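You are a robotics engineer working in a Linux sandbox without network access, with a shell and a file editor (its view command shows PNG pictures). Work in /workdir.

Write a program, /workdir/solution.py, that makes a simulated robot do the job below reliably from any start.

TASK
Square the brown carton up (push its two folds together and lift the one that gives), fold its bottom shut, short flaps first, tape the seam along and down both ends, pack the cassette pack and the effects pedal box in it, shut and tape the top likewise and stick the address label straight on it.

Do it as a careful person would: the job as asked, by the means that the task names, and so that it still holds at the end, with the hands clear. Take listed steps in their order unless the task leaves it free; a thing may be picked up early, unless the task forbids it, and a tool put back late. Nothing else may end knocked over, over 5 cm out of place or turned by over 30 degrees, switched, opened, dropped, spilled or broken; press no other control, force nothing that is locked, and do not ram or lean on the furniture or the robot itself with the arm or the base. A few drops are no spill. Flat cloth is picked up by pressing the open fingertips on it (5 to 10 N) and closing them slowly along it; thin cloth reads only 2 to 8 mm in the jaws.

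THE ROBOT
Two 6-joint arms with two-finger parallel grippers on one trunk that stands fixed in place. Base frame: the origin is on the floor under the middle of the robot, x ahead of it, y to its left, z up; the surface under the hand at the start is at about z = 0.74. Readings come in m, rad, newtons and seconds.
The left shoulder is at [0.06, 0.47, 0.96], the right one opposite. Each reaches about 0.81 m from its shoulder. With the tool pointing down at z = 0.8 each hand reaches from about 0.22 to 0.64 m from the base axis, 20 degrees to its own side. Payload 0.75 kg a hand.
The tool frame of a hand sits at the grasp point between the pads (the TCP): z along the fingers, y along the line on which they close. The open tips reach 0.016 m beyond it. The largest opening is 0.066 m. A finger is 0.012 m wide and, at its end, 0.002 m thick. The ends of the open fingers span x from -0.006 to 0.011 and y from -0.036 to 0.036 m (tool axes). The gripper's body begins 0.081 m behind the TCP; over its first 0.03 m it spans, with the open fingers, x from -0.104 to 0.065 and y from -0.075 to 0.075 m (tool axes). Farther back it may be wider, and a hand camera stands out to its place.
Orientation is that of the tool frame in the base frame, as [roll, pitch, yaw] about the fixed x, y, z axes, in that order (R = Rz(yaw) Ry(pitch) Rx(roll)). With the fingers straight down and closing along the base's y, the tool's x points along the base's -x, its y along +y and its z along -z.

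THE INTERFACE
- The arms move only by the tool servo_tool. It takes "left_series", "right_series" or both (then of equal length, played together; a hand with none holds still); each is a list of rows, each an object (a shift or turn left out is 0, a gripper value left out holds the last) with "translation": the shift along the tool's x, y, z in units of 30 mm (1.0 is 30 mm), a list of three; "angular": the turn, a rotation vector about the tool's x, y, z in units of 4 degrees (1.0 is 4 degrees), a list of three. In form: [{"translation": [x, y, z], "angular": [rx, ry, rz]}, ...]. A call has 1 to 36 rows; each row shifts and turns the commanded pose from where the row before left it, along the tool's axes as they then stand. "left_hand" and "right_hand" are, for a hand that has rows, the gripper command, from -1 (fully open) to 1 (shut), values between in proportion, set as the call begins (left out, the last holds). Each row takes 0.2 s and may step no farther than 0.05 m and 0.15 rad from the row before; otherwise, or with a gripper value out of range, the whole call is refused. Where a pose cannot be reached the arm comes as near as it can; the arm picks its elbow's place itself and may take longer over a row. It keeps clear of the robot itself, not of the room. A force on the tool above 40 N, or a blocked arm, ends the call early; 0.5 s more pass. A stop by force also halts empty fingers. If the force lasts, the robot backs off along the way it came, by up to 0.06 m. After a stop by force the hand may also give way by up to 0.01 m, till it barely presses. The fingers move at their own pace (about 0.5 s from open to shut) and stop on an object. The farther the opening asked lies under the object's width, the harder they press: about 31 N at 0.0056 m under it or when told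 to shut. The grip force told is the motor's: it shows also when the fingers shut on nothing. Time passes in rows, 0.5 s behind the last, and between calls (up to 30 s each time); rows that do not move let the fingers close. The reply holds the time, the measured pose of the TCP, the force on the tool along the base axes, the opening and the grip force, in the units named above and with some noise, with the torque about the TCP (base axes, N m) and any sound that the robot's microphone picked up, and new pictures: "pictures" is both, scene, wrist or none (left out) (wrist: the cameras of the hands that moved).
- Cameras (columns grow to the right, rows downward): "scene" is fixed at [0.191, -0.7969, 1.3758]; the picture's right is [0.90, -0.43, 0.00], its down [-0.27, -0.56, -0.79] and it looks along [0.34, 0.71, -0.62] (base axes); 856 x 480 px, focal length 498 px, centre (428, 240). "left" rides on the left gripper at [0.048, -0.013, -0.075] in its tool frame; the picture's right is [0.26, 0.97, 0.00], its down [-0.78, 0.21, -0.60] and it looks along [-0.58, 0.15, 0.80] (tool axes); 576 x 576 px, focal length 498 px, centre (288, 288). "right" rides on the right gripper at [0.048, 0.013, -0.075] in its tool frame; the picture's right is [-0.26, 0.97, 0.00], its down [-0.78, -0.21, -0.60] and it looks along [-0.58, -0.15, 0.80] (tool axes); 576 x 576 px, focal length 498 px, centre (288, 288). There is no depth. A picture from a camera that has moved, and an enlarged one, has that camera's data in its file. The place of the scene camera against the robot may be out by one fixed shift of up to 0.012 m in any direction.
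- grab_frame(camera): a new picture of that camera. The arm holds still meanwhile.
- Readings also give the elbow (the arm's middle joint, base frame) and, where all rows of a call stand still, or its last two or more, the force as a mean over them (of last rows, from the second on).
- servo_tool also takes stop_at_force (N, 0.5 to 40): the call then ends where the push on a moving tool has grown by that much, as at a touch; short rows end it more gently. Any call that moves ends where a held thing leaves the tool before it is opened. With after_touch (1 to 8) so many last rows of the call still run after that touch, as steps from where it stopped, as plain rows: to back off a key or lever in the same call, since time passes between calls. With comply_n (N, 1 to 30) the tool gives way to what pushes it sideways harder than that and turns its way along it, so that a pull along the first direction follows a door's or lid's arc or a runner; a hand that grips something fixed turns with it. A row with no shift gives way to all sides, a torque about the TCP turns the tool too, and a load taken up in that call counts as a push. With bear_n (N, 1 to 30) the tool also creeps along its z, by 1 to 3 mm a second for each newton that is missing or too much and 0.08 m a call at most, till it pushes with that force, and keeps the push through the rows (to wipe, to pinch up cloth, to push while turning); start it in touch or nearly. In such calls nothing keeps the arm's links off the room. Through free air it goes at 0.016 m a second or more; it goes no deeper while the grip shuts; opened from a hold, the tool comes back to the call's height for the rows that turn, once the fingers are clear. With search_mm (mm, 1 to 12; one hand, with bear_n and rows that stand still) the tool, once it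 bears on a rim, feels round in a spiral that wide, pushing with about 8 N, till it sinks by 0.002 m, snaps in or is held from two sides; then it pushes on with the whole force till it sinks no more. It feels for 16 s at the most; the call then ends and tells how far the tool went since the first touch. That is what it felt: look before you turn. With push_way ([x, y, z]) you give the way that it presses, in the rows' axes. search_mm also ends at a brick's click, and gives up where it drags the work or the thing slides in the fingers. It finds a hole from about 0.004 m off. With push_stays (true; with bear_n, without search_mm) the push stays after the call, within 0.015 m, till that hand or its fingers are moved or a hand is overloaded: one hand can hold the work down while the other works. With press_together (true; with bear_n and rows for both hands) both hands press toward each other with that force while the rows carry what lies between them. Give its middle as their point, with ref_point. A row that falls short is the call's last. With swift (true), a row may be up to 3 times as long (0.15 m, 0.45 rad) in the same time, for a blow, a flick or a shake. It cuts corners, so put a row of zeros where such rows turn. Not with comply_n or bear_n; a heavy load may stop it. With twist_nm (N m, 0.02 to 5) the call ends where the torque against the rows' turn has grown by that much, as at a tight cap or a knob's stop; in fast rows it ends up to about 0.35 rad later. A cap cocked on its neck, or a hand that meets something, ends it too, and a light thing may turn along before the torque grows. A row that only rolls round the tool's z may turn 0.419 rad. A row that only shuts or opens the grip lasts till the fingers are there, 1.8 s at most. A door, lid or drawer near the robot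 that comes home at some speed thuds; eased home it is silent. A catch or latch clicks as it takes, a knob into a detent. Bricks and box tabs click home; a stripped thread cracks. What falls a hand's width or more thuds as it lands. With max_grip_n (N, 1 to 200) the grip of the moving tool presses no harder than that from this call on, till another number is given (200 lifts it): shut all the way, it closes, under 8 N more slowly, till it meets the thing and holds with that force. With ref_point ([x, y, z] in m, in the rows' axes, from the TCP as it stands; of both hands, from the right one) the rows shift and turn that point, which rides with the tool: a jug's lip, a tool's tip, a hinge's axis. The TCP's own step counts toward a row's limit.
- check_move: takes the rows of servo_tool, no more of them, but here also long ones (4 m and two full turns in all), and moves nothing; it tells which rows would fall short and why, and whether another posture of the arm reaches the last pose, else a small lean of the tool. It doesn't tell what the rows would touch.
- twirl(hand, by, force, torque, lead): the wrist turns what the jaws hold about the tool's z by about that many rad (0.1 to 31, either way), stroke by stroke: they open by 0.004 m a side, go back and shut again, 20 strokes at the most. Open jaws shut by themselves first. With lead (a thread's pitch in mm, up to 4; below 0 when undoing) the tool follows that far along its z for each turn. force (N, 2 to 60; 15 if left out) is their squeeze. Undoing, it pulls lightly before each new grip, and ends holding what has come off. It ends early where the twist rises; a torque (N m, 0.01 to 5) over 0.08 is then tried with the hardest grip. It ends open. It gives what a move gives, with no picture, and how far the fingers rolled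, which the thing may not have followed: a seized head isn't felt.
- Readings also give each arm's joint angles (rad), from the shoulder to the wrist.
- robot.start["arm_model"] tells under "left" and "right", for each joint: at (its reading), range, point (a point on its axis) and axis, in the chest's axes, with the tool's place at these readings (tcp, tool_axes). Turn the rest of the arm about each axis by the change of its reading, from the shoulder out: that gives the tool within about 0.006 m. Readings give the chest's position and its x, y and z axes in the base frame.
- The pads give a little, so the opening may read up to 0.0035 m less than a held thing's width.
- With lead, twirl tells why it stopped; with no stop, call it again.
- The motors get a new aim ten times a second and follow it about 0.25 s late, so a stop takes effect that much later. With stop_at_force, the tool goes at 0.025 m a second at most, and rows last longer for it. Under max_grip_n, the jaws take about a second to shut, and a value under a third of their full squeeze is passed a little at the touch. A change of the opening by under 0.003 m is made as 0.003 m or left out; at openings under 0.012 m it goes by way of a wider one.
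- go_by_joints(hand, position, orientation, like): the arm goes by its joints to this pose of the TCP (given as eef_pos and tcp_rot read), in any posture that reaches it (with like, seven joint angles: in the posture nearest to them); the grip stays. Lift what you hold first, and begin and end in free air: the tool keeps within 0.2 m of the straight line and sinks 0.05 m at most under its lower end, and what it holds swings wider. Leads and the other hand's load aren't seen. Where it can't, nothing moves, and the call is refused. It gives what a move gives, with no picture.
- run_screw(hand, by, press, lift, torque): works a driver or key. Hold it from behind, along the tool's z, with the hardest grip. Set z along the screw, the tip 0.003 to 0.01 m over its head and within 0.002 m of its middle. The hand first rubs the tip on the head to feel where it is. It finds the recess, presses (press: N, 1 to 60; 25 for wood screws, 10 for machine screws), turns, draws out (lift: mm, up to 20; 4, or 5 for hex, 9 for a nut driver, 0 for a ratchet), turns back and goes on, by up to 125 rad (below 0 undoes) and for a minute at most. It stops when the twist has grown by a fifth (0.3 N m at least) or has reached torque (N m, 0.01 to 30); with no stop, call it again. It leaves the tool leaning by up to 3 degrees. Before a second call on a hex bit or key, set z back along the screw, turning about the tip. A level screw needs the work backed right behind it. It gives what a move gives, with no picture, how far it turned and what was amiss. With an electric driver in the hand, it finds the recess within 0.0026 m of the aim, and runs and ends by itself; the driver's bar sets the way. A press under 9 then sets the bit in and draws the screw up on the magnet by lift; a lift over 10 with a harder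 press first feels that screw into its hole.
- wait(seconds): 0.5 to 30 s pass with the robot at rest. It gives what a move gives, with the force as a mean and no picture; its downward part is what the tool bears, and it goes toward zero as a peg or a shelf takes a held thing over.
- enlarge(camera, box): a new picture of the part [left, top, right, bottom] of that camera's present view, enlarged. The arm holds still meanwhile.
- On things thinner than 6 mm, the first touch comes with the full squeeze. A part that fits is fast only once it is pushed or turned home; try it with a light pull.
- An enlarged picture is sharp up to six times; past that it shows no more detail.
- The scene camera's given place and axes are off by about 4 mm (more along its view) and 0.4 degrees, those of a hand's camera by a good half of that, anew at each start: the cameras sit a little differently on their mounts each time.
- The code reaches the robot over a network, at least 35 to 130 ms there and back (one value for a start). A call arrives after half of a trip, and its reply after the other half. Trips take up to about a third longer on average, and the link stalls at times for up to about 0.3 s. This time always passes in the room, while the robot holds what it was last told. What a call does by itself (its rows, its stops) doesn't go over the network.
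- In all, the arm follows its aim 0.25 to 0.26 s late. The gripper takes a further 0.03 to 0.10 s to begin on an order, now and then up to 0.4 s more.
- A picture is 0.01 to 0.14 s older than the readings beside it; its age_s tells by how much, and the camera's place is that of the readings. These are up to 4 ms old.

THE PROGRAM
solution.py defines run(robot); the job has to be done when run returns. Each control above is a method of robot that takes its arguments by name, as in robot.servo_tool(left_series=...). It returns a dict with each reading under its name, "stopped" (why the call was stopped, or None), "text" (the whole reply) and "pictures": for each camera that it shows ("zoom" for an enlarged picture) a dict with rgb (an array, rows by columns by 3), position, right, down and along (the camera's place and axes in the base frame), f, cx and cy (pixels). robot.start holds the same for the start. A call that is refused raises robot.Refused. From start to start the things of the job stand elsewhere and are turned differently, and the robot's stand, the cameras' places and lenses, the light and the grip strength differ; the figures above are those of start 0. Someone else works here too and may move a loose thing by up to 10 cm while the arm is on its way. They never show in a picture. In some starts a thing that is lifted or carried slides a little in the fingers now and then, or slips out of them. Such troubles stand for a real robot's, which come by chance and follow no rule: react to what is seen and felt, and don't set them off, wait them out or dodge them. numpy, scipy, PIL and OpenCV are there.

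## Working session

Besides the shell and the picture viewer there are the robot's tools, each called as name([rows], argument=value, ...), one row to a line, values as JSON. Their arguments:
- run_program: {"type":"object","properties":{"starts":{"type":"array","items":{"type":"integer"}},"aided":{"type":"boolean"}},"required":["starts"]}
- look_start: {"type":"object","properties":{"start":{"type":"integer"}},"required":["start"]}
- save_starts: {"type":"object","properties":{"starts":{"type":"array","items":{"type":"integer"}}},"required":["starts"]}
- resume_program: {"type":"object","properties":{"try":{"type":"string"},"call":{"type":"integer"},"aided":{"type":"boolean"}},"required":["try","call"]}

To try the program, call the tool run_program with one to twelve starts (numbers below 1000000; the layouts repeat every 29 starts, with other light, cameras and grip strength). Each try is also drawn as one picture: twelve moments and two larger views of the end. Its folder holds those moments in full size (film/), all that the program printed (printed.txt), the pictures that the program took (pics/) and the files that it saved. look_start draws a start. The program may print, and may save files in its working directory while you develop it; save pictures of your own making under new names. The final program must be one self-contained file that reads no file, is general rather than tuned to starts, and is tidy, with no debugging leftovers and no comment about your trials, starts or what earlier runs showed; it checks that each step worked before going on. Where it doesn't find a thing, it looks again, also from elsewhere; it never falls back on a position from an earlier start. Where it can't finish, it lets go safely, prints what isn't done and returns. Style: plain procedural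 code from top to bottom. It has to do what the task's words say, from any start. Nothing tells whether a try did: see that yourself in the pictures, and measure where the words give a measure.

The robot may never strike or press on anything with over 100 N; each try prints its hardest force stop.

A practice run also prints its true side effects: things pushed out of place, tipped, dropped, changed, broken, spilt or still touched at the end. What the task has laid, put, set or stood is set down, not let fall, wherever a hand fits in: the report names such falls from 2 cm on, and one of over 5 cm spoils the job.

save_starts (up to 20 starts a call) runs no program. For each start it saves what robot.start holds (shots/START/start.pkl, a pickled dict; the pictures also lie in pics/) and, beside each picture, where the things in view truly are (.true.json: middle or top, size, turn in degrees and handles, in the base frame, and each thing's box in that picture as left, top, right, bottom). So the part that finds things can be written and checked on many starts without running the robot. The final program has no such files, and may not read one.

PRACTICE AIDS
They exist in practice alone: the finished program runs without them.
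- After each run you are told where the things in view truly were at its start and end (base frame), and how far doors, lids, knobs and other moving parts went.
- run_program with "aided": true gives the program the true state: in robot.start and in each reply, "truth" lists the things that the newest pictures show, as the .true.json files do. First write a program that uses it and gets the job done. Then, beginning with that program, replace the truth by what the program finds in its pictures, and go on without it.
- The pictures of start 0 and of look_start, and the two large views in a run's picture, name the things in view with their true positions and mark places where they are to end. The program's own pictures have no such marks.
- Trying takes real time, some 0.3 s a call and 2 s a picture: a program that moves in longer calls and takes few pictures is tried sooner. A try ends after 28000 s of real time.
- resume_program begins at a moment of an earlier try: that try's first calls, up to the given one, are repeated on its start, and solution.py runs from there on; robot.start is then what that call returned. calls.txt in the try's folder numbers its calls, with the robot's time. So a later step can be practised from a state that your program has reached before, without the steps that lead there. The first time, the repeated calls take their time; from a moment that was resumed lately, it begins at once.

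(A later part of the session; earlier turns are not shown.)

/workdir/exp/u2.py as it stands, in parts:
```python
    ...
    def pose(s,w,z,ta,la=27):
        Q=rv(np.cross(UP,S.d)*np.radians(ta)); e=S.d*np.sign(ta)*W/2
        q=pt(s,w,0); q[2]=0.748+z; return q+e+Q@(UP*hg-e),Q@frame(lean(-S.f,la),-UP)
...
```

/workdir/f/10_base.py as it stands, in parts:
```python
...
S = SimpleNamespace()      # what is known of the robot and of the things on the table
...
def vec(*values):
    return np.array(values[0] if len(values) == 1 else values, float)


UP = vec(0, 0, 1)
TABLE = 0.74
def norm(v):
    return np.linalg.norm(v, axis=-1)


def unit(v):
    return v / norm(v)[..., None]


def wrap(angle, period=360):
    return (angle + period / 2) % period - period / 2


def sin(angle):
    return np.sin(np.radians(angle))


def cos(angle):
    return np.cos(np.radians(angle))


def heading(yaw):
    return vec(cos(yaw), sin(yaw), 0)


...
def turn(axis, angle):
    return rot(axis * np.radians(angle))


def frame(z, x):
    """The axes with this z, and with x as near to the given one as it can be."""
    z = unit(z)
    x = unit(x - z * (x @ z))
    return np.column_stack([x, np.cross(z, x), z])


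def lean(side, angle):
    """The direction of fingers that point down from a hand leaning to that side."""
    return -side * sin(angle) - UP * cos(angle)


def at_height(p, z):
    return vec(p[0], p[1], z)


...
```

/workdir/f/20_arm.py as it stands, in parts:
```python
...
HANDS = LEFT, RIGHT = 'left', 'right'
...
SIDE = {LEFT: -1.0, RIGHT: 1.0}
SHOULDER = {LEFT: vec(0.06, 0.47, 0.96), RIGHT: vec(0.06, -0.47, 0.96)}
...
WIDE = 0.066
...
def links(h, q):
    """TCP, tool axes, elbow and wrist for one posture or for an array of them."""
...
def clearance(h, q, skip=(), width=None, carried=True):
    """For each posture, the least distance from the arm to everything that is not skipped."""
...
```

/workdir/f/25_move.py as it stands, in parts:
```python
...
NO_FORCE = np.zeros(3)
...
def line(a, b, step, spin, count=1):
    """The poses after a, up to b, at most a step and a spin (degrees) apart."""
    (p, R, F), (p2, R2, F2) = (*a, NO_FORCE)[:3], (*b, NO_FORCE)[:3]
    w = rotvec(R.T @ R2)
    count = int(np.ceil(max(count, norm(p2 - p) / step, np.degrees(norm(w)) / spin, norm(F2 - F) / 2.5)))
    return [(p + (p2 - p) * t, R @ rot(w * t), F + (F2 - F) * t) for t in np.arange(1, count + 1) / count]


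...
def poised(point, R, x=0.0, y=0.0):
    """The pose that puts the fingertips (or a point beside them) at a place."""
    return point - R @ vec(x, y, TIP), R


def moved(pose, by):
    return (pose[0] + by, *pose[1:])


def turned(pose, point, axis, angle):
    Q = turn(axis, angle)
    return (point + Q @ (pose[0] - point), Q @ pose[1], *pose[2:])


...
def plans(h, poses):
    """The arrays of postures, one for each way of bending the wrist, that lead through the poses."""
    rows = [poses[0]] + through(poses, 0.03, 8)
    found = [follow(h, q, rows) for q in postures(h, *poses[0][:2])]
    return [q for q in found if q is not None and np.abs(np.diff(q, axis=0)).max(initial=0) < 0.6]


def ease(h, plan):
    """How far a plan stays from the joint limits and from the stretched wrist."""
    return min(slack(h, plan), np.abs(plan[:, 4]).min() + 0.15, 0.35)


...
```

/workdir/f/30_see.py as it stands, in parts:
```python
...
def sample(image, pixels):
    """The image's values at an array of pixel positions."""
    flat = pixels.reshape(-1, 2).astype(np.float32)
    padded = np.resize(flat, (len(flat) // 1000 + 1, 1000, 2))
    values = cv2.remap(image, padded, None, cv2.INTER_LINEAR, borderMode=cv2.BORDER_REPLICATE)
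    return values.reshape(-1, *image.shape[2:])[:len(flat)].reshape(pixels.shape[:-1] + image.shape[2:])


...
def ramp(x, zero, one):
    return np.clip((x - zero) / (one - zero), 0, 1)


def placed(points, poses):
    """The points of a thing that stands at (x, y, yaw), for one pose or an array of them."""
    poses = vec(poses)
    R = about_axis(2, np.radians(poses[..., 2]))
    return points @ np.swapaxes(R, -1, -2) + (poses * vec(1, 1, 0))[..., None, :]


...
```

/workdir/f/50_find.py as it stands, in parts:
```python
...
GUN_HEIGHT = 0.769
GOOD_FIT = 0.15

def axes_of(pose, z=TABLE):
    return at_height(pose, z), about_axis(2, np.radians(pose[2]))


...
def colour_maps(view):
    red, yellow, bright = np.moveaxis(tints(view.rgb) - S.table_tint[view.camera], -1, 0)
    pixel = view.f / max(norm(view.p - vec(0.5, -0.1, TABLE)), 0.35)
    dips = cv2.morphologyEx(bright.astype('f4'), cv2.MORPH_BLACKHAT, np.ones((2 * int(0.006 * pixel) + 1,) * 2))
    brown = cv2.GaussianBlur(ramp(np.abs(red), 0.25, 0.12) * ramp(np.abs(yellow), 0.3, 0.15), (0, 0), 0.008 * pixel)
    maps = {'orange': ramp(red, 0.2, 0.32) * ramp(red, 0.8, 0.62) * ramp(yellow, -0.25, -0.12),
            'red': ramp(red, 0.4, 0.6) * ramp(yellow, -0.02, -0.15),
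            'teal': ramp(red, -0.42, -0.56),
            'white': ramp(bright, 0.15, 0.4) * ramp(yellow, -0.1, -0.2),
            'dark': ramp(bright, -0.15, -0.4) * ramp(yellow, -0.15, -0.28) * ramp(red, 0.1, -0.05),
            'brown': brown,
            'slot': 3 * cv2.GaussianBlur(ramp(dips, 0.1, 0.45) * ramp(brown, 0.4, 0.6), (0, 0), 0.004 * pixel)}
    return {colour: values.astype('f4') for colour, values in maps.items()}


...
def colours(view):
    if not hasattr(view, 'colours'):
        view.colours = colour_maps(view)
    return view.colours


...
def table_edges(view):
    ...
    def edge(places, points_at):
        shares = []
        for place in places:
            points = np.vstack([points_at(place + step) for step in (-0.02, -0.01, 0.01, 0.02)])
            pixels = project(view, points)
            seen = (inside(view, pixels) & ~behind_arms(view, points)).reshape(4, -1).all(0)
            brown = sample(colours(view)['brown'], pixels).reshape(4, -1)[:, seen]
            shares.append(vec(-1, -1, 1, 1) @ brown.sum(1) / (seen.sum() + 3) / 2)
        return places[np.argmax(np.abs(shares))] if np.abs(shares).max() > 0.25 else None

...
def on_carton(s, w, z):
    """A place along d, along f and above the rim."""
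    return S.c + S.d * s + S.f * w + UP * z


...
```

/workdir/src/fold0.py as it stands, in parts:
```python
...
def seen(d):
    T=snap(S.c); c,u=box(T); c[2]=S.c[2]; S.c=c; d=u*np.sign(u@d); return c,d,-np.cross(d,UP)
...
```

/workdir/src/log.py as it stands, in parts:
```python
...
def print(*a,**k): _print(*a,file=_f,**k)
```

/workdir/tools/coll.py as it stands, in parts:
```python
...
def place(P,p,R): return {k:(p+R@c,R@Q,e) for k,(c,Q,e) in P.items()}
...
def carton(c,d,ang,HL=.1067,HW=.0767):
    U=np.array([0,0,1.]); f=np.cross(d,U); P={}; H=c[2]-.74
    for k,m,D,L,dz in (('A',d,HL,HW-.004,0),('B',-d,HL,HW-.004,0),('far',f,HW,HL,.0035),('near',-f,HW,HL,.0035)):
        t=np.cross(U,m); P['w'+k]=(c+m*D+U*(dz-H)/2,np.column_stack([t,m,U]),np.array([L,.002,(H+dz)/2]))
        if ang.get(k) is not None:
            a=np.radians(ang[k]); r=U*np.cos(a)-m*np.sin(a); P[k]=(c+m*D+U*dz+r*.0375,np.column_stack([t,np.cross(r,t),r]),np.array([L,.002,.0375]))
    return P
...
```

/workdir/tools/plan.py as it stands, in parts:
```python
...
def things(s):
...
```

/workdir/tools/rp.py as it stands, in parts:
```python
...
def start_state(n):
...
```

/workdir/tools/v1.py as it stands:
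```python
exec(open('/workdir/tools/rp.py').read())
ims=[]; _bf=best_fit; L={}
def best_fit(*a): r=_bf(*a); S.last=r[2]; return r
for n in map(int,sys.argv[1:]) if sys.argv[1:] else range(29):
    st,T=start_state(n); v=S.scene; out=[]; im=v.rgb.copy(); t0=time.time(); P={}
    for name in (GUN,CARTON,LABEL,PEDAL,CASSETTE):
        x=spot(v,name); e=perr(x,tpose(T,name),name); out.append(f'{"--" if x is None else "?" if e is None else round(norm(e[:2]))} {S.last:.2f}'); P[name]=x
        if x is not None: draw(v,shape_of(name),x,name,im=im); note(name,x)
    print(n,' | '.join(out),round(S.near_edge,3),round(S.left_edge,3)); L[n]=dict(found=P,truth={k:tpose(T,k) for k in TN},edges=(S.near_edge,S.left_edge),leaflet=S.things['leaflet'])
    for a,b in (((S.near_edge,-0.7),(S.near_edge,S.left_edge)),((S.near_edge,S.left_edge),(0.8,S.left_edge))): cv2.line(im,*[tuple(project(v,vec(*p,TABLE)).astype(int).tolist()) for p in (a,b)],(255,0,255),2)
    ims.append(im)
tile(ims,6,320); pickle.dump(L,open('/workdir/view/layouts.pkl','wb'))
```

View /workdir/view/a.png

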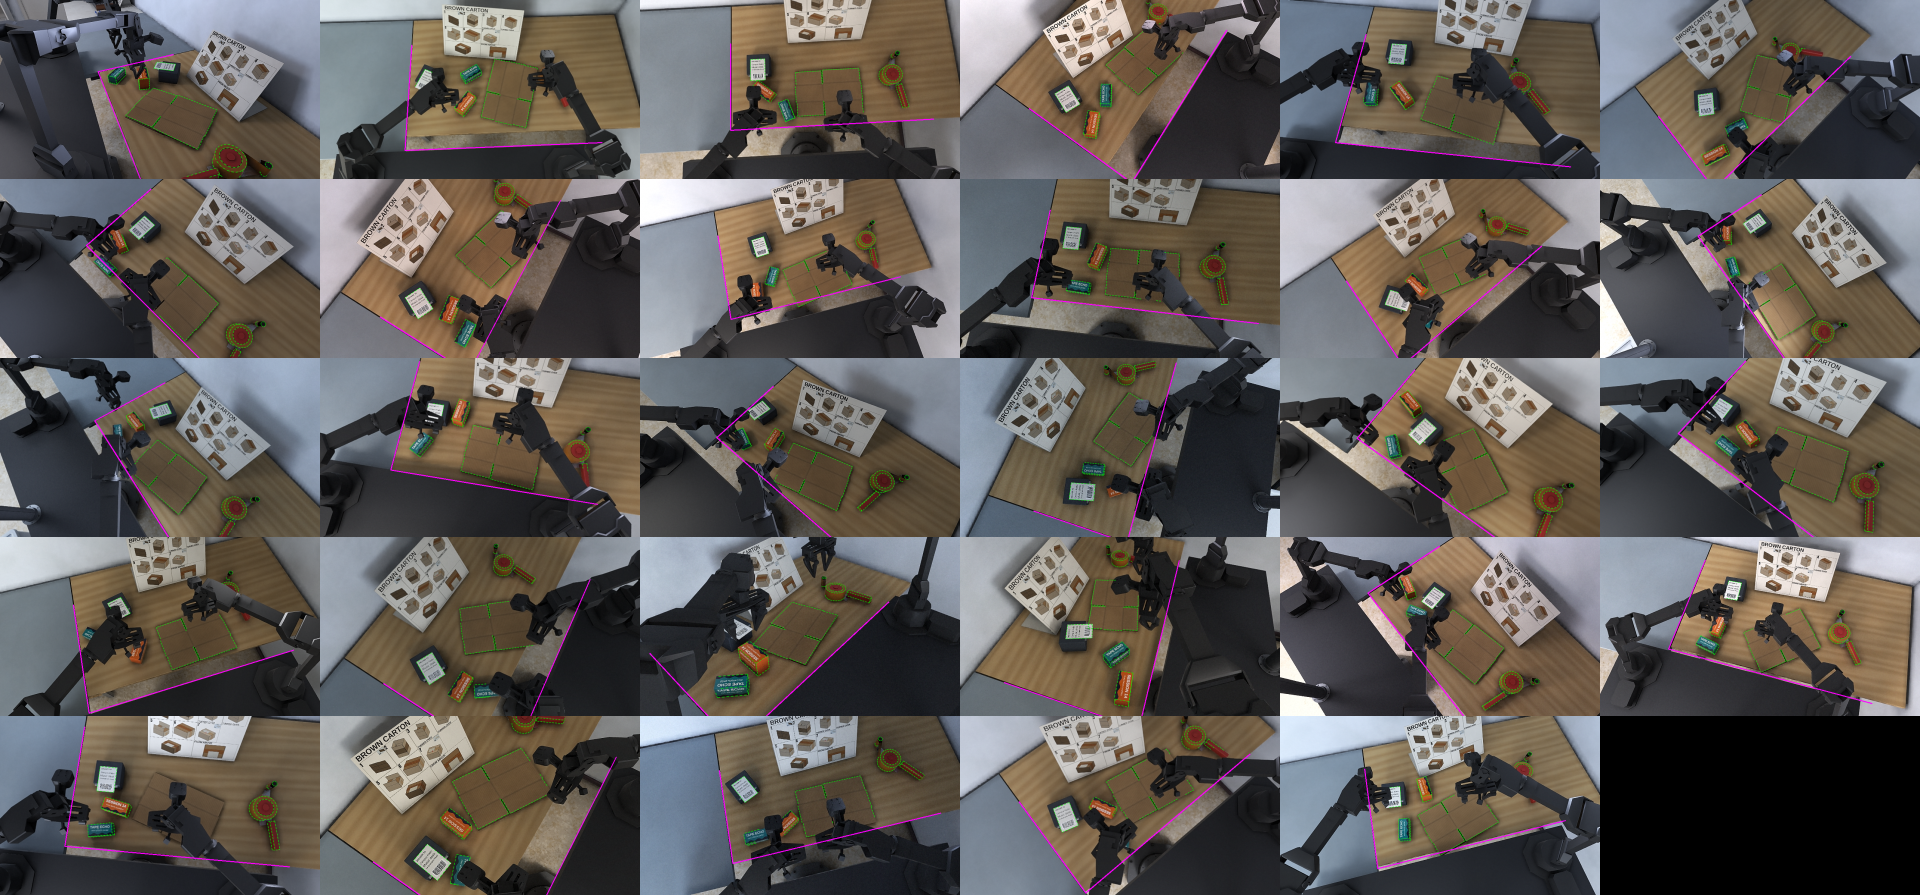

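```bash
cd /workdir; python3 - <<'E'
s=open('/workdir/f/50_find.py').read()
s=s.replace("            'brown': brown,\n","            'brown': brown,\n            'table': ramp(yellow, -0.17, -0.08),\n")
s=s.replace("brown = sample(colours(view)['brown'], pixels).reshape(4, -1)[:, seen]\n            shares.append(vec(-1, -1, 1, 1) @ brown.sum(1) / (seen.sum() + 3) / 2)","table = sample(colours(view)['table'], pixels).reshape(4, -1)[:, seen]\n            shares.append(vec(-1, -1, 1, 1) @ table.sum(1) / (seen.sum() + 3) / 2)")
s=s.replace("GOOD_FIT = 0.15","GOOD_FIT = 0.12")
open('/workdir/f/50_find.py','w').write(s)
E
python3 tools/v1.py | awk '{print $1,$(NF-1),$NF}' | tr '\n' ';'; grep -n "def lpinch" -A3 exp/*.py | cut -c1-220
```

```text
0 0.264 0.256;1 0.256 0.316;2 0.316 0.404;3 0.312 0.3;4 0.264 0.364;5 0.312 0.36;6 0.252 0.308;7 0.312 0.304;8 0.256 0.352;9 0.32 0.4;10 0.256 0.304;11 0.312 0.412;12 0.264 0.348;13 0.184 0.304;14 0.312 0.4;15 0.316 0.352;16 0.312 0.308;17 0.272 0.36;18 0.28 0.368;19 0.312 0.3;20 0.244 0.22;21 0.224 0.348;22 0.272 0.364;23 0.204 0.404;24 0.208 0.308;25 0.324 0.252;26 0.308 0.364;27 0.268 0.356;28 0.216 0.304;
```

```bash
cd /workdir; wc -l f/*.py; grep -rn "lpinch *=\|def lpinch" --include=*.py . | cut -c1-260 | head -5; grep -n -A3 "def lpinch" runs/08[6-9]*/solution.py 2>/dev/null | cut -c1-240 | head; cat exp/l1.py | cut -c1-220 | head -12; grep -n "def push" -A6 src/*.py | cut -c1-200
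```

```text
  114 f/10_base.py
  155 f/20_arm.py
  237 f/25_move.py
  251 f/30_see.py
  182 f/40_cal.py
  332 f/50_find.py
 1271 total
./src/gbj.py:7:def lpinch(P,a,pitch,sg=1):
./runs/089_start9/solution.py:378:def lpinch(P,a,pitch,sg=1):
./runs/090_start9/solution.py:378:def lpinch(P,a,pitch,sg=1):
./runs/088_start9/solution.py:378:def lpinch(P,a,pitch,sg=1):
runs/088_start9/solution.py:378:def lpinch(P,a,pitch,sg=1):
runs/088_start9/solution.py-379-    R=frame(lean(-a,90-pitch),np.cross(UP,a)*sg); return P-R[:,2]*0.016,R
runs/088_start9/solution.py-380-def run(robot):
runs/088_start9/solution.py-381-    a=A(1,0,0); C=A(0.62,0.24,0.815); P=C-a*0.044
--
runs/089_start9/solution.py:378:def lpinch(P,a,pitch,sg=1):
runs/089_start9/solution.py-379-    R=frame(lean(-a,90-pitch),np.cross(UP,a)*sg); return P-R[:,2]*0.016,R
runs/089_start9/solution.py-380-def run(robot):
runs/089_start9/solution.py-381-    W=-0.037; Z=0.005
GOODS={'effects pedal box':(0.105,0.052,0.048),'cassette pack':(0.112,0.054,0.070)}
def item(n):
    t=S.T[n]; return A(t['centre']),dirn(t['yaw'])
def stage(n):
    L,W,H=GOODS[n]; c,u=item(n); st=pt(0.195,0.06,0); best=None
    for la in (0,10,20):
        for sg in (1,-1):
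          for s2 in (1,-1):
            p=A(c[0],c[1],0.74+H-0.015); R=frame(lean(u*sg,la),-u*sg); p2=A(st[0],st[1],p[2]); R2=frame(lean(S.f*s2,la),-S.f*s2)
            Q=[ik('left',x+UP*z,Y) for x,Y in ((p,R),(p2,R2)) for z in (0,0.1)]
            if all(Q):
                sc=min(min(margin(q[0]) for q in Q),reach('left',p+UP*0.1,R)*20,reach('left',p2+UP*0.1,R2)*20)
src/mot2.py:27:def push(h,F,n=4):
src/mot2.py-28-    ensure(); F0=S.F[h]; return [(*S.cmd[h],F0+(A(F)-F0)*k/n) for k in range(1,n+1)]
```

```bash
cd /workdir; cat > f/55_poses.py <<'E'
# ---------------------------------------------------------------- poses of the hands at the lying carton

def pinning(pose, inward, z):
    """The left fingertips at the near edge of the lowest flap."""
    o, (u, v, _) = axes_of(pose)[0], axes_of(pose)[1].T
    side = -unit(v + 0.55 * u)
    return poised(o + u * 0.025 + v * (inward - 0.1255) + UP * z, frame(lean(side, 46), np.cross(side, UP)))


def lifting(pose, angle, radius=0.135):
    """The right hand, open round fold C, with its lower fingertip on the wall that swings up."""
    o, (u, v, _) = axes_of(pose)[0], axes_of(pose)[1].T
    tip = o + u * LONG / 2 - v * 0.02 + radius * (u * cos(angle) + UP * sin(angle))
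    return poised(tip + UP * 0.001, frame(lean(u, 50), v), y=0.034)


def lifting_arc(pose, start, end):
    return [lifting(pose, angle) for angle in np.linspace(start, end, 2 + int(abs(end - start) / 8))]


def dragging(h, pose, z):
    """A hand's shut fingertips on top of the flat carton."""
    point = placed(vec(0.05 + 0.11 * SIDE[h], -0.02, TABLE + 0.009 + z)[None], pose)[0]
    side = heading(-135 * SIDE[h])
    return poised(point, frame(lean(side, 30), np.cross(side, UP) * -SIDE[h]))


def raising(pose, site):
    """The right hand pinches the upper wall of the squared carton and stands it at the site, bottom up."""
    o, (u, v, _) = axes_of(pose)[0], axes_of(pose)[1].T
    wall, level = o + UP * BOARD + SHORT * (u * cos(pose[3]) + UP * sin(pose[3])), frame(v, u)
    d = heading(site[2])
    down = at_height(site, 0.9235) + np.cross(d, UP) * HALF_SHORT, frame(-UP, -d)
    poses = [(wall - v * 0.165 + UP * 0.03, turn(-u, 15) @ level), (wall - v * 0.13, turn(-u, 6) @ level),
             (wall - v * 0.09, level), (wall - v * 0.058, level)]
    for k, (p, R, _) in enumerate(line(poses[-1], down, 1, 360, 10)):
        depth = max(0.183 * -R[2, 2] + 0.16 * abs(R[2, 1]) + 0.11 * abs(R[2, 0]), 0.2 * (k < 9))
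        poses.append((at_height(p, TABLE + depth + 0.02), R))
    return poses + [down]


# ---------------------------------------------------------------- poses of the hands at the standing carton

TOP = 0.005                # the outside of the shut long flaps, above the rim
FLAP_SIDE = {NEAR: -1, FAR: 1}
CREASE = [(-0.055, 0.09, 35), (-0.02, 0.062, 35), (0.005, 0.062, 35), (0.02, 0.057, 35), (0.042, 0.04, 25),
          (0.048, 0, 22), (0.05, -0.03, 22)]
POKE = [(-0.05, 0.11), (-0.02, 0.062), (0.005, 0.062), (0.025, 0.057), (0.045, 0.038), (0.055, 0.01), (0.055, -0.01)]
UNPOKE = [(0.05, 0.005), (0.03, 0.02), (-0.005, 0.04), (-0.04, 0.06)]
SWING = 78


def bracing(z):
    """The right hand astride the near wall."""
    return poised(on_carton(-0.045, -HALF_SHORT, z), frame(-UP, S.d))


def creasing(inward, z, slant, opening=WIDE):
    """The left hand astride end A, with its inner fingertip at this place."""
    return poised(on_carton(HALF_LONG - inward, -0.037, z), frame(lean(S.d, slant), S.f), y=opening / 2)


def pinching(flap, inward, out, angle=None):
    """The left hand on a long flap, from end A."""
    hinge = on_carton(HALF_LONG - inward, FLAP_SIDE[flap] * HALF_SHORT, BOARD)
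    upright = poised(hinge + UP * out, frame(lean(S.d, 80), -UP))
    return turned(upright, hinge, -FLAP_SIDE[flap] * S.d, S.pose[CARTON][flap] if angle is None else angle)


def swinging(flap, start, end):
    return [pinching(flap, 0.03, 0.057, angle) for angle in np.linspace(start, end, 2 + int(abs(end - start) / 8))]


def poking(inward, z):
    """The right hand's shut fingertips over end B."""
    side = unit(-S.d - S.f * np.clip((0.045 - inward) * 7, 0, 0.6))
    return poised(on_carton(inward - HALF_LONG, -0.012, z), frame(lean(side, 50), -UP))


def holding(s, z):
    """The left hand with a fingertip on each long flap."""
    return poised(on_carton(s, 0, TOP + z), frame(lean(S.d, 46), -UP), x=0.008)


def steadying(out, z):
    """The left hand's shut fingertips on the far long flap, beside the tape's way."""
    side = unit(S.d + S.f)
    return poised(on_carton(0.05, 0.042, TOP + 0.001 + z) + side * out, frame(lean(side, 58), -UP))


def gun_grip(pose, z=0.0):
    p, R = axes_of(pose, GUN_HEIGHT + z)
    return p + R @ vec(-0.043, -0.017, -0.004), frame(lean(-R[:, 0], 40), R[:, 0])


def with_gun(p, R, force=NO_FORCE):
    """The hand's pose that puts the gun at this place."""
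    hand = R @ S.gun[1].T
    return p - hand @ S.gun[0], hand, force


def taping(s, z, rise, along=0.0, up=0.0):
    """The gun's roller at s and z over the seam, with the handle rising toward end A, and a force."""
    R = frame(-S.f, -S.d * cos(rise) - UP * sin(rise))
    return with_gun(on_carton(s, 0, TOP + z) - R @ ROLLER, R, S.d * along + UP * up)


def tape_way():
    at, r = END + ROLLER_RADIUS, ROLLER_RADIUS
    return [taping(*key) for key in ((-0.17, 0.05, 80), (-0.15, -0.02, 110), (-at, -0.055, 125), (-at, -0.01, 125),
                                     (-0.098, 0.02, 80), (0.01, r, 70), (0.098, r, 45), (at + 0.012, 0.012, 38),
                                     (at, -0.055, 25), (at, -0.055, 55), (0.15, -0.07, 55), (0.16, 0.06, 55))]


def clamping(h, middle, yaw, roll, gap=0.0, force=0.0):
    """The hands on the two ends: the right one is the pivot, and the left one rolls the carton."""
    d = heading(yaw)
    if h == LEFT:
        across = turn(d, roll - 25) @ UP
        R = frame(-d * cos(6 * across[2]) - across * sin(6 * across[2]), across)
    else:
        side = unit(UP - np.cross(d, UP))
        R = frame(d * cos(33) - side * sin(33), np.cross(d, side) * -np.sign(np.cross(d, side)[2]))
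    return (*poised(middle - SIDE[h] * d * (END + gap + 0.001), R, x=0.001), SIDE[h] * d * force)


def flip_keys(pose, site):
    """The middle (x, y, z), yaw, roll, gap and force of the clamp that turns the carton over."""
    here, there, yaw = pose[:2], site[:2], pose[2] + wrap(site[2] - pose[2])
    return [(*here, 0.848, pose[2], 0, 0.012, 0), (*here, 0.848, pose[2], 0, 0, 0), (*here, 0.848, pose[2], 0, 0, 10),
            (*here, 0.88, pose[2], 0, 0, 10), *[(*there, 0.91, yaw, roll, 0, 10) for roll in range(0, -181, -20)],
            (*there, 0.8105, yaw, -180, 0, 10), (*there, 0.8105, yaw, -180, 0, 0), (*there, 0.8105, yaw, -180, 0.02, 0)]


def flip_poses(h, keys):
    return [clamping(h, vec(key[:3]), *key[3:]) for key in keys]


LOAD_GRIP = {PEDAL: 0.046, CASSETTE: 0.06}
LOAD_WAY = {PEDAL: [(-0.03, 0.19, 8, 15), (-0.04, 0.04, 8, 15), (-0.04, 0.012, 8, 27), (-0.04, 0.001, 8, 27)],
            CASSETTE: [(0.025, 0.19, -5, 15), (0.028, 0.03, -5, 15), (0.028, 0.006, -5, 27), (-0.008, 0.006, 0, 27),
                       (-0.008, -0.001, 0, 27)]}


def loading_grip(name, pose, z=0.0):
    """The right hand on one of the goods, leaning toward the robot."""
    u = heading(pose[2]) * np.sign(heading(pose[2]) @ S.f)
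    return at_height(pose, TABLE + LOAD_GRIP[name] + z) + u * 0.02, frame(lean(-u, 27), -UP)


def loading(name, s, z, tilt, slant):
    """One of the goods over the carton's floor, tilted about a lower edge so that the hand fits in."""
    edge = at_height(on_carton(s, 0.035, 0), FLOOR + z) + S.d * np.sign(tilt) * GOODS[name][1] / 2
    level = at_height(on_carton(s, 0.035, 0), FLOOR + z + LOAD_GRIP[name]), frame(lean(-S.f, slant), -UP)
    return turned(level, edge, -S.f, tilt)


def carrying(name, pose, slant, z=0.0):
    """The left hand on the top of one of the goods."""
    u = heading(pose[2])
    return at_height(pose, TABLE + GOODS[name][2] - 0.015 + z), frame(lean(u, slant), -u)


LABEL_SIDE = -0.034
LAY = [(0.03, 0.11), (0.027, 0.07), (0.027, 0.055), (0.035, 0.035), (0.041, 0.02), (0.043, 0.01)]


def label_grip(point, along, pitch, skew):
    """The left hand on the label's free end, from where the label runs along this way."""
    R = frame(lean(-along, 90 - pitch), np.cross(UP, along))
    return poised(point, R @ turn(vec(0, 1, 0), skew))


def peeling(pose, skew):
    along = -heading(pose[2])
    end = at_height(pose, FEEDER_TOP) - along * (LABEL_LENGTH / 2 - 0.013)
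    return [label_grip(end - along * back + UP * z, along, 15, skew)
            for back, z in ((0.05, 0.05), (0.03, 0), (0, 0), (0.01, 0.003), (0.03, 0.01), (0.06, 0.02), (0.11, 0.04))]


def laying(s, z, skew):
    return label_grip(on_carton(s, LABEL_SIDE, TOP + z), -S.d, 25, skew)


def dabbing(s, z):
    """The right hand's half open fingertips on the label."""
    return poised(on_carton(s, LABEL_SIDE, TOP + z), frame(lean(-S.d, 8), -S.d))


# ---------------------------------------------------------------- choosing places

def nominal_gun():
    (p, R), (p2, R2) = gun_grip(np.zeros(3)), axes_of(np.zeros(3), GUN_HEIGHT)
    R = turn(R[:, 1], 5) @ R
    return R.T @ (p2 - p), R.T @ R2


def squaring_moves(pose, site):
    """What the hands do with the lying carton, as (hand, opening, poses)."""
    return [(LEFT, 0, [pinning(pose, -0.02, 0.08), pinning(pose, -0.02, 0), pinning(pose, 0.035, 0.003)]),
            (RIGHT, WIDE, [moved(lifting(pose, 0, 0.175), UP * 0.07), lifting(pose, 0, 0.175), *lifting_arc(pose, 0, 148)]),
            (RIGHT, WIDE, raising(vec(*pose[:3], 90), site))]


def working_moves(site):
    """What the hands do with the carton when it stands at the site."""
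    moves = [(h, WIDE * (h == LEFT), flip_poses(h, flip_keys(site, site))) for h in HANDS]
    for rim in (BOTTOM_UP, UPRIGHT):
        S.c, S.d, S.f = at_height(site, rim), heading(site[2]), heading(site[2] - 90)
        moves += [(LEFT, 0.04, [pinching(flap, -0.05, 0.075, 0), *swinging(flap, 0, SWING)]) for flap in FLAP_SIDE]
        moves += [(RIGHT, 0.033, [bracing(0.09), bracing(-0.007)]), (LEFT, WIDE, [creasing(*key) for key in CREASE]),
                  (RIGHT, 0, [poking(*key) for key in POKE]), (LEFT, WIDE, [holding(0.1, 0.09), holding(0.06, 0)]),
                  (LEFT, 0, [steadying(0.05, 0.04), steadying(0, 0)]), (RIGHT, 0.03, tape_way())]
    moves += [(RIGHT, WIDE, [loading(name, *key) for key in LOAD_WAY[name]]) for name in GOODS]
    return moves + [(LEFT, 0.01, [laying(*key, 0) for key in LAY]), (RIGHT, 0.04, [dabbing(-0.05, 0.04), dabbing(0.05, 0)])]


def best_plan(h, opening, poses, skip):
    """The best postures for a move, and their worth: it is below 0 where the move cannot be made."""
    def worth(plan):
        return min(ease(h, plan) - 0.1, 10 * (clearance(h, plan, skip, opening).min() - 0.008),
                   5 * (0.598 - norm(links(h, plan)[3] - SHOULDER[h]).max()))
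    return max(((plan, worth(plan)) for plan in plans(h, poses)), key=lambda found: found[1], default=(None, -1))


E
cat > tools/w1.py <<'E'
exec(open('/workdir/tools/rp.py').read())
st,T=start_state(9); del S.things['leaflet']; S.gun=nominal_gun(); print(S.gun[0]+S.gun[1]@ROLLER, np.degrees(np.arctan2(S.gun[1][2,0],abs(S.gun[1][0,0]))))
names=['flipL','flipR']+[a+b for a in 'bu' for b in ('Near','Far','Brace','Crease','Poke','Hold','Steady','Tape')]+['loadP','loadC','lay','dab']
for yaw in (120,130,140):
  for x in (0.41,0.44,0.47):
    for y in (-0.09,-0.13,-0.17,-0.21):
        w=[best_plan(h,o,P,('arm','table'))[1] for h,o,P in working_moves(vec(x,y,yaw))]
        print(yaw,x,y,round(min(w),2),[f'{n}:{a:.2f}' for n,a in zip(names,w) if a<0.05])
E
time python3 tools/w1.py | tr -d "'" | cut -c1-170
```

```text
[0.133 0.034 0.128] 45.000000000000014
120 0.41 -0.09 -1 [bTape:-1.00, uTape:-1.00]
120 0.41 -0.13 -1 [bTape:-1.00, uTape:-1.00]
120 0.41 -0.17 0.01 [bTape:0.01, uTape:0.04]
120 0.41 -0.21 -1 [bCrease:-1.00, bSteady:-0.06, uCrease:-0.07, uSteady:-1.00]
120 0.44 -0.09 -1 [bTape:-1.00, uTape:-1.00]
120 0.44 -0.13 -1 [bTape:-1.00, uTape:-1.00]
120 0.44 -0.17 -1 [bCrease:0.03, bSteady:0.00, bTape:-0.01, uSteady:-0.05, uTape:0.02, lay:-1.00]
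120 0.44 -0.21 -1 [bCrease:-1.00, bSteady:-1.00, uCrease:-1.00, uSteady:-1.00, lay:-1.00]
120 0.47 -0.09 -1 [bTape:-1.00, uTape:-1.00, loadC:0.04]
120 0.47 -0.13 -1 [bSteady:0.02, bTape:-1.00, uSteady:-0.03, uTape:-1.00, lay:-1.00]
120 0.47 -0.17 -1 [bCrease:-1.00, bSteady:-1.00, bTape:-1.00, uCrease:0.02, uSteady:-1.00, uTape:-0.00]
120 0.47 -0.21 -1 [bCrease:-1.00, bHold:0.01, bSteady:-1.00, uCrease:-1.00, uSteady:-1.00, lay:-1.00]
130 0.41 -0.09 -1 [bTape:-1.00, uTape:-1.00]
130 0.41 -0.13 0.07 []
130 0.41 -0.17 0.03 [bCrease:0.03]
130 0.41 -0.21 -1 [bCrease:-1.00, uCrease:-1.00]
130 0.44 -0.09 -1 [bTape:-1.00, uTape:-1.00]
130 0.44 -0.13 0.06 []
130 0.44 -0.17 -0.02 [bCrease:-0.02, uCrease:0.04]
130 0.44 -0.21 -1 [bCrease:-1.00, bSteady:0.04, uCrease:-1.00, uSteady:-0.00]
130 0.47 -0.09 -1 [flipR:0.02, bPoke:0.01, bTape:-1.00, uTape:-1.00, loadC:0.04]
130 0.47 -0.13 0.04 [flipR:0.04, bTape:0.04]
130 0.47 -0.17 -1 [bCrease:-1.00, uCrease:-1.00, uSteady:0.04]
130 0.47 -0.21 -1 [flipR:0.05, bCrease:-1.00, bHold:-0.00, bSteady:-1.00, uCrease:-1.00, uHold:0.04, uSteady:-1.00]
140 0.41 -0.09 -0.02 [flipL:-0.02, flipR:0.05, uTape:-0.02]
140 0.41 -0.13 -0.02 [flipL:-0.02, uTape:-0.02]
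140 0.41 -0.17 -1 [flipL:-0.02, bCrease:-1.00, uCrease:-0.01, uTape:-0.02]
140 0.41 -0.21 -1 [flipL:-0.02, bCrease:-1.00, bHold:0.05, uCrease:-1.00, uTape:-0.02, lay:0.05]
140 0.44 -0.09 -1 [flipL:0.02, flipR:-1.00, bPoke:-1.00, uPoke:0.01]
140 0.44 -0.13 -0.05 [flipL:0.02, flipR:-0.05, bPoke:0.04]
140 0.44 -0.17 -1 [flipL:0.02, flipR:-0.03, bCrease:-1.00, uCrease:-1.00]
140 0.44 -0.21 -1 [flipL:0.02, flipR:-0.02, bCrease:-1.00, bHold:-0.00, uFar:0.04, uCrease:-1.00, uHold:0.04, lay:-0.01]
140 0.47 -0.09 -1 [flipR:-1.00, bPoke:-1.00, bTape:-1.00, uPoke:-1.00, uTape:0.02, loadC:0.04]
140 0.47 -0.13 -1 [flipR:-1.00, bCrease:0.01, bPoke:-1.00, bTape:-1.00, uPoke:-1.00, uTape:0.03]
140 0.47 -0.17 -1 [flipR:-1.00, bCrease:-1.00, bPoke:-1.00, bTape:-1.00, uCrease:-1.00, uPoke:-0.00, uTape:0.03]
140 0.47 -0.21 -1 [flipL:0.03, flipR:-1.00, bCrease:-1.00, bPoke:-1.00, bHold:-1.00, bTape:-1.00, uNear:0.04, uFar:0.01, uCrease:-1.00, uPoke:0.04, uHold:-0.06, uSteady:0
real	0m5.196s
user	0m4.577s
sys	0m0.294s
```

```bash
cd /workdir; ls; wc -l f/*.py; cat f/10_base.py f/20_arm.py
```

```text
__pycache__
b.py
exp
f
mk.sh
pics
runs
shots
solution.py
src
start0
tools
view
x
  114 f/10_base.py
  155 f/20_arm.py
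  237 f/25_move.py
  251 f/30_see.py
  182 f/40_cal.py
  332 f/50_find.py
  225 f/55_poses.py
 1496 total
"""Sets up the flat carton, packs it, tapes it and labels it.

The arms and cameras are first calibrated on the leaflet. Things are then found by
fitting their edges to the pictures, and every step is checked before the next one.
Lengths are in metres, forces in newtons, joint angles in radians and all other
angles in degrees.
"""
from itertools import combinations, product
from types import SimpleNamespace

import cv2
import numpy as np
from scipy.optimize import least_squares
from scipy.spatial.transform import Rotation

S = SimpleNamespace()      # what is known of the robot and of the things on the table


class Trouble(Exception):
    """A step did not work."""


# ---------------------------------------------------------------- geometry

def vec(*values):
    return np.array(values[0] if len(values) == 1 else values, float)


UP = vec(0, 0, 1)
TABLE = 0.74


def norm(v):
    return np.linalg.norm(v, axis=-1)


def unit(v):
    return v / norm(v)[..., None]


def wrap(angle, period=360):
    return (angle + period / 2) % period - period / 2


def sin(angle):
    return np.sin(np.radians(angle))


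def cos(angle):
    return np.cos(np.radians(angle))


def heading(yaw):
    return vec(cos(yaw), sin(yaw), 0)


def yaw_of(v):
    return np.degrees(np.arctan2(v[1], v[0]))


def rot(rotvec):
    return Rotation.from_rotvec(rotvec).as_matrix()


def rotvec(R):
    return Rotation.from_matrix(R).as_rotvec()


def turn(axis, angle):
    return rot(axis * np.radians(angle))


def frame(z, x):
    """The axes with this z, and with x as near to the given one as it can be."""
    z = unit(z)
    x = unit(x - z * (x @ z))
    return np.column_stack([x, np.cross(z, x), z])


def lean(side, angle):
    """The direction of fingers that point down from a hand leaning to that side."""
    return -side * sin(angle) - UP * cos(angle)


def at_height(p, z):
    return vec(p[0], p[1], z)


def between(keys, steps):
    """The rows of numbers after the first one, with steps filled in between."""
    keys = vec(keys)
    return [a + (b - a) * k / steps for a, b in zip(keys, keys[1:]) for k in range(1, steps + 1)]


def block(origin, R, low, high):
    """A box as (middle, axes, half sizes), from its corners in the given frame."""
    low, high = vec(low), vec(high)
    return origin + R @ (low + high) / 2, R, (high - low) / 2


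def box_distance(points, box):
    middle, R, half = box
    out = np.abs((points - middle) @ R) - half
    return norm(np.maximum(out, 0)) + np.minimum(out.max(-1), 0)


def balls_in(box, radius):
    """Balls (x, y, z, r) that roughly fill a box."""
    middle, R, half = box
    inner = np.maximum(half - radius * 0.75, 0)
    grid = vec(list(product(*(np.linspace(-e, e, 1 + int(np.ceil(1.6 * e / radius))) for e in inner))))
    return np.column_stack([middle + grid @ R.T, np.full(len(grid), radius)])


# ---------------------------------------------------------------- the arms

HANDS = LEFT, RIGHT = 'left', 'right'
OTHER = {LEFT: RIGHT, RIGHT: LEFT}
SIDE = {LEFT: -1.0, RIGHT: 1.0}
SHOULDER = {LEFT: vec(0.06, 0.47, 0.96), RIGHT: vec(0.06, -0.47, 0.96)}
UPPER_ARM, CRANK, FOREARM, HAND = 0.30585, 0.1959, 0.3, 0.1997
LOWEST = vec(-2.2, -1.815, 0.30, -3.05, -1.83, -3.05)
HIGHEST = vec(2.2, 1.22, 3.0, 3.05, 2.199, 3.05)
TIP = 0.016                # the fingertips lie this far beyond the TCP
WIDE = 0.066
DOWN = frame(-UP, vec(-1, 0, 0))
TRUNK = [block(np.zeros(3), np.eye(3), (-0.3, -0.6, 0), (0.155, 0.6, 0.795)),
         block(np.zeros(3), np.eye(3), (-0.3, -0.6, 0), (0.07, 0.6, 0.905))]


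def about_axis(axis, angle):
    i, j = (axis + 1) % 3, (axis + 2) % 3
    R = np.zeros(np.shape(angle) + (3, 3))
    R[..., axis, axis] = 1
    R[..., i, i] = R[..., j, j] = np.cos(angle)
    R[..., j, i], R[..., i, j] = np.sin(angle), -np.sin(angle)
    return R


def links(h, q):
    """TCP, tool axes, elbow and wrist for one posture or for an array of them."""
    q = np.moveaxis(q, -1, 0)
    base = about_axis(2, q[0])
    elbow = SHOULDER[h] + (base @ about_axis(1, q[1] + CRANK))[..., 2] * UPPER_ARM
    fore = base @ about_axis(1, q[1] + q[2])
    wrist = elbow + fore[..., 2] * FOREARM
    R = fore @ about_axis(2, q[3]) @ about_axis(1, q[4]) @ about_axis(2, q[5])
    return wrist + R[..., 2] * HAND, R, elbow, wrist


def tool_pose(h, q):
    return links(h, q)[:2]


def postures(h, p, R):
    """The two postures (wrist bent either way) that give a pose, if it is in reach."""
    d = p - R[:, 2] * HAND - SHOULDER[h]
    far = norm(d)
    if not 0.05 < far < UPPER_ARM + FOREARM:
        return []
    q0, slope = np.arctan2(d[1], d[0]), np.arctan2(norm(d[:2]), d[2])
    q1 = slope - np.arccos((UPPER_ARM ** 2 + far ** 2 - FOREARM ** 2) / (2 * UPPER_ARM * far)) - CRANK
    q2 = slope + np.arccos((FOREARM ** 2 + far ** 2 - UPPER_ARM ** 2) / (2 * FOREARM * far)) - q1
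    M = (about_axis(2, q0) @ about_axis(1, q1 + q2)).T @ R
    q3, q4, q5 = np.arctan2(M[1, 2], M[0, 2]), np.arccos(np.clip(M[2, 2], -1, 1)), np.arctan2(M[2, 1], -M[2, 0])
    return [vec(q0, q1, q2, q3, q4, q5), wrap(vec(q0, q1, q2, q3 + np.pi, -q4, q5 + np.pi), 2 * np.pi)]


def slack(h, q):
    """How far the joints stay from their limits."""
    q = q - S.offset[h]
    return np.minimum(q - LOWEST, HIGHEST - q).min()


def follow(h, q, poses):
    """The postures that lead on from q through the poses, or None if the arm cannot follow."""
    out = []
    for pose in poses:
        options = postures(h, *pose[:2])
        if not options:
            return None
        step = min((wrap(option - q, 2 * np.pi) for option in options), key=lambda d: np.abs(d).sum())
        q = q + step
        if slack(h, q) < 0.02:
            return None
        out.append(q)
    return vec(out)


def jacobian(h, q):
    p, R, elbow, wrist = links(h, q)
    base = about_axis(2, q[0])
    fore = base @ about_axis(1, q[1] + q[2])
    axes = vec(UP, base[:, 1], base[:, 1], fore[:, 2], (fore @ about_axis(2, q[3]))[:, 1], R[:, 2])
    through = vec(SHOULDER[h], SHOULDER[h], elbow, wrist, wrist, wrist)
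    return np.hstack([np.cross(axes, p - through), axes]).T


def torques(h, q, force, point):
    """Joint torques for a force (base axes) that the tool exerts at a point (tool axes)."""
    return jacobian(h, q).T @ np.r_[force, np.cross(tool_pose(h, q)[1] @ point, force)]


# ---------------------------------------------------------------- keeping clear

def arm_balls(h, q, width, carried=True):
    """Centres and radii of balls that fill the arm and what it holds, for an array of postures."""
    finger = vec([0.002, 0.002, 0.011, 0.005], [0.006, 0.003, -0.003, 0.006], [-0.003, 0.003, -0.003, 0.006],
                 [0.009, 0.006, -0.02, 0.008], [-0.008, 0.006, -0.02, 0.008], [0.013, 0.009, -0.04, 0.011],
                 [-0.013, 0.009, -0.04, 0.011], [0.015, 0.012, -0.062, 0.014], [-0.015, 0.012, -0.062, 0.014])
    finger = finger + vec(0, width / 2, 0, 0)
    body = [[x, y, -0.095, 0.02] for x in (-0.009, 0.009) for y in (-0.06, -0.03, 0, 0.03, 0.06)]
    body += [[0.052, 0.013 * SIDE[h], -0.083, 0.02], [-0.08, 0, -0.112, 0.032], [-0.045, 0, -0.13, 0.018],
             [0, 0, -0.135, 0.038], [0, 0, -0.17, 0.038], [0, 0, -0.2, 0.038]]
    local = np.vstack([finger, finger * vec(1, -1, 1, 1), body, S.carried[h] if carried else np.zeros((0, 4))])
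    p, R, elbow, wrist = links(h, q)
    t = np.linspace(0.15, 1, 7)[:, None]
    centres = np.concatenate([p[:, None] + local[:, :3] @ np.swapaxes(R, 1, 2),
                              wrist[:, None] + t * (elbow - wrist)[:, None],
                              elbow[:, None] + t[:4] * (SHOULDER[h] - elbow)[:, None]], 1)
    return centres, np.r_[local[:, 3], [0.038] * 7, [0.045] * 4]


def clearance(h, q, skip=(), width=None, carried=True):
    """For each posture, the least distance from the arm to everything that is not skipped."""
    centres, radii = arm_balls(h, np.atleast_2d(q), S.width[h] if width is None else width, carried)
    gaps = [box_distance(centres, box) for name, boxes in S.things.items() if name not in skip for box in boxes]
    gaps += [box_distance(centres, box) + 0.01 for box in TRUNK]
    if 'table' not in skip:
        gaps.append(centres[..., 2] - TABLE)
    if 'arm' not in skip:
        others, other_radii = arm_balls(OTHER[h], S.q[OTHER[h]][None], S.width[OTHER[h]])
        square = (centres ** 2).sum(-1)[..., None] + (others[0] ** 2).sum(-1) - 2 * centres @ others[0].T
        gaps.append((np.sqrt(np.maximum(square, 0)) - other_radii).min(-1))
    return (np.min(gaps, 0) - radii).min(1)


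def route(h, goal):
    """Postures by which the arm gets to the goal without touching anything, or None."""
    start = S.q[h]
    ends = [(q, min(S.gap, clearance(h, q)[0] - 0.003)) for q in (start, goal)]

    def free(a, b):
        line = np.linspace(a, b, 2 + int(np.abs(b - a).max() / 0.04))
        need = np.min([np.minimum(S.gap, gap + 0.06 * np.abs(line - q).max(1)) for q, gap in ends], 0)
        return (clearance(h, line) >= need).all()

    def raised(q):
        p, R = tool_pose(h, q)
        higher = [follow(h, q, [(p + UP * z - R[:, 2] * back, R)]) for z in (0.05, 0.12, 0.2) for back in (0, 0.05)]
        higher = [x[0] for x in higher if x is not None] + [q - vec(0, a, 0, 0, 0, 0) for a in (0.2, 0.4, 0.7)]
        return [q] + [x for x in higher if slack(h, x) > 0.05 and free(q, x)]

    if free(start, goal):
        return [goal]
    outs, ins = raised(start), raised(goal)
    ways = [[a, b] for a in outs for b in ins]
    for _ in range(400):
        a, b = outs[S.rng.integers(len(outs))], ins[S.rng.integers(len(ins))]
        via = a + (b - a) * S.rng.uniform(0, 1, 6) + S.rng.normal(0, 0.3, 6) - vec(0, 0.2, 0, 0, 0, 0)
        if slack(h, via) > 0.05:
            ways.append([a, via, b])
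    weight = vec(3, 3, 2, 1, 1, 0.5)
    for way in sorted(ways, key=lambda w: norm(np.diff([start, *w, goal], axis=0) * weight).sum() + len(w)):
        if all(free(a, b) for a, b in zip(way, way[1:])):
            return [q for q in way if q is not start and q is not goal] + [goal]
    return None
```

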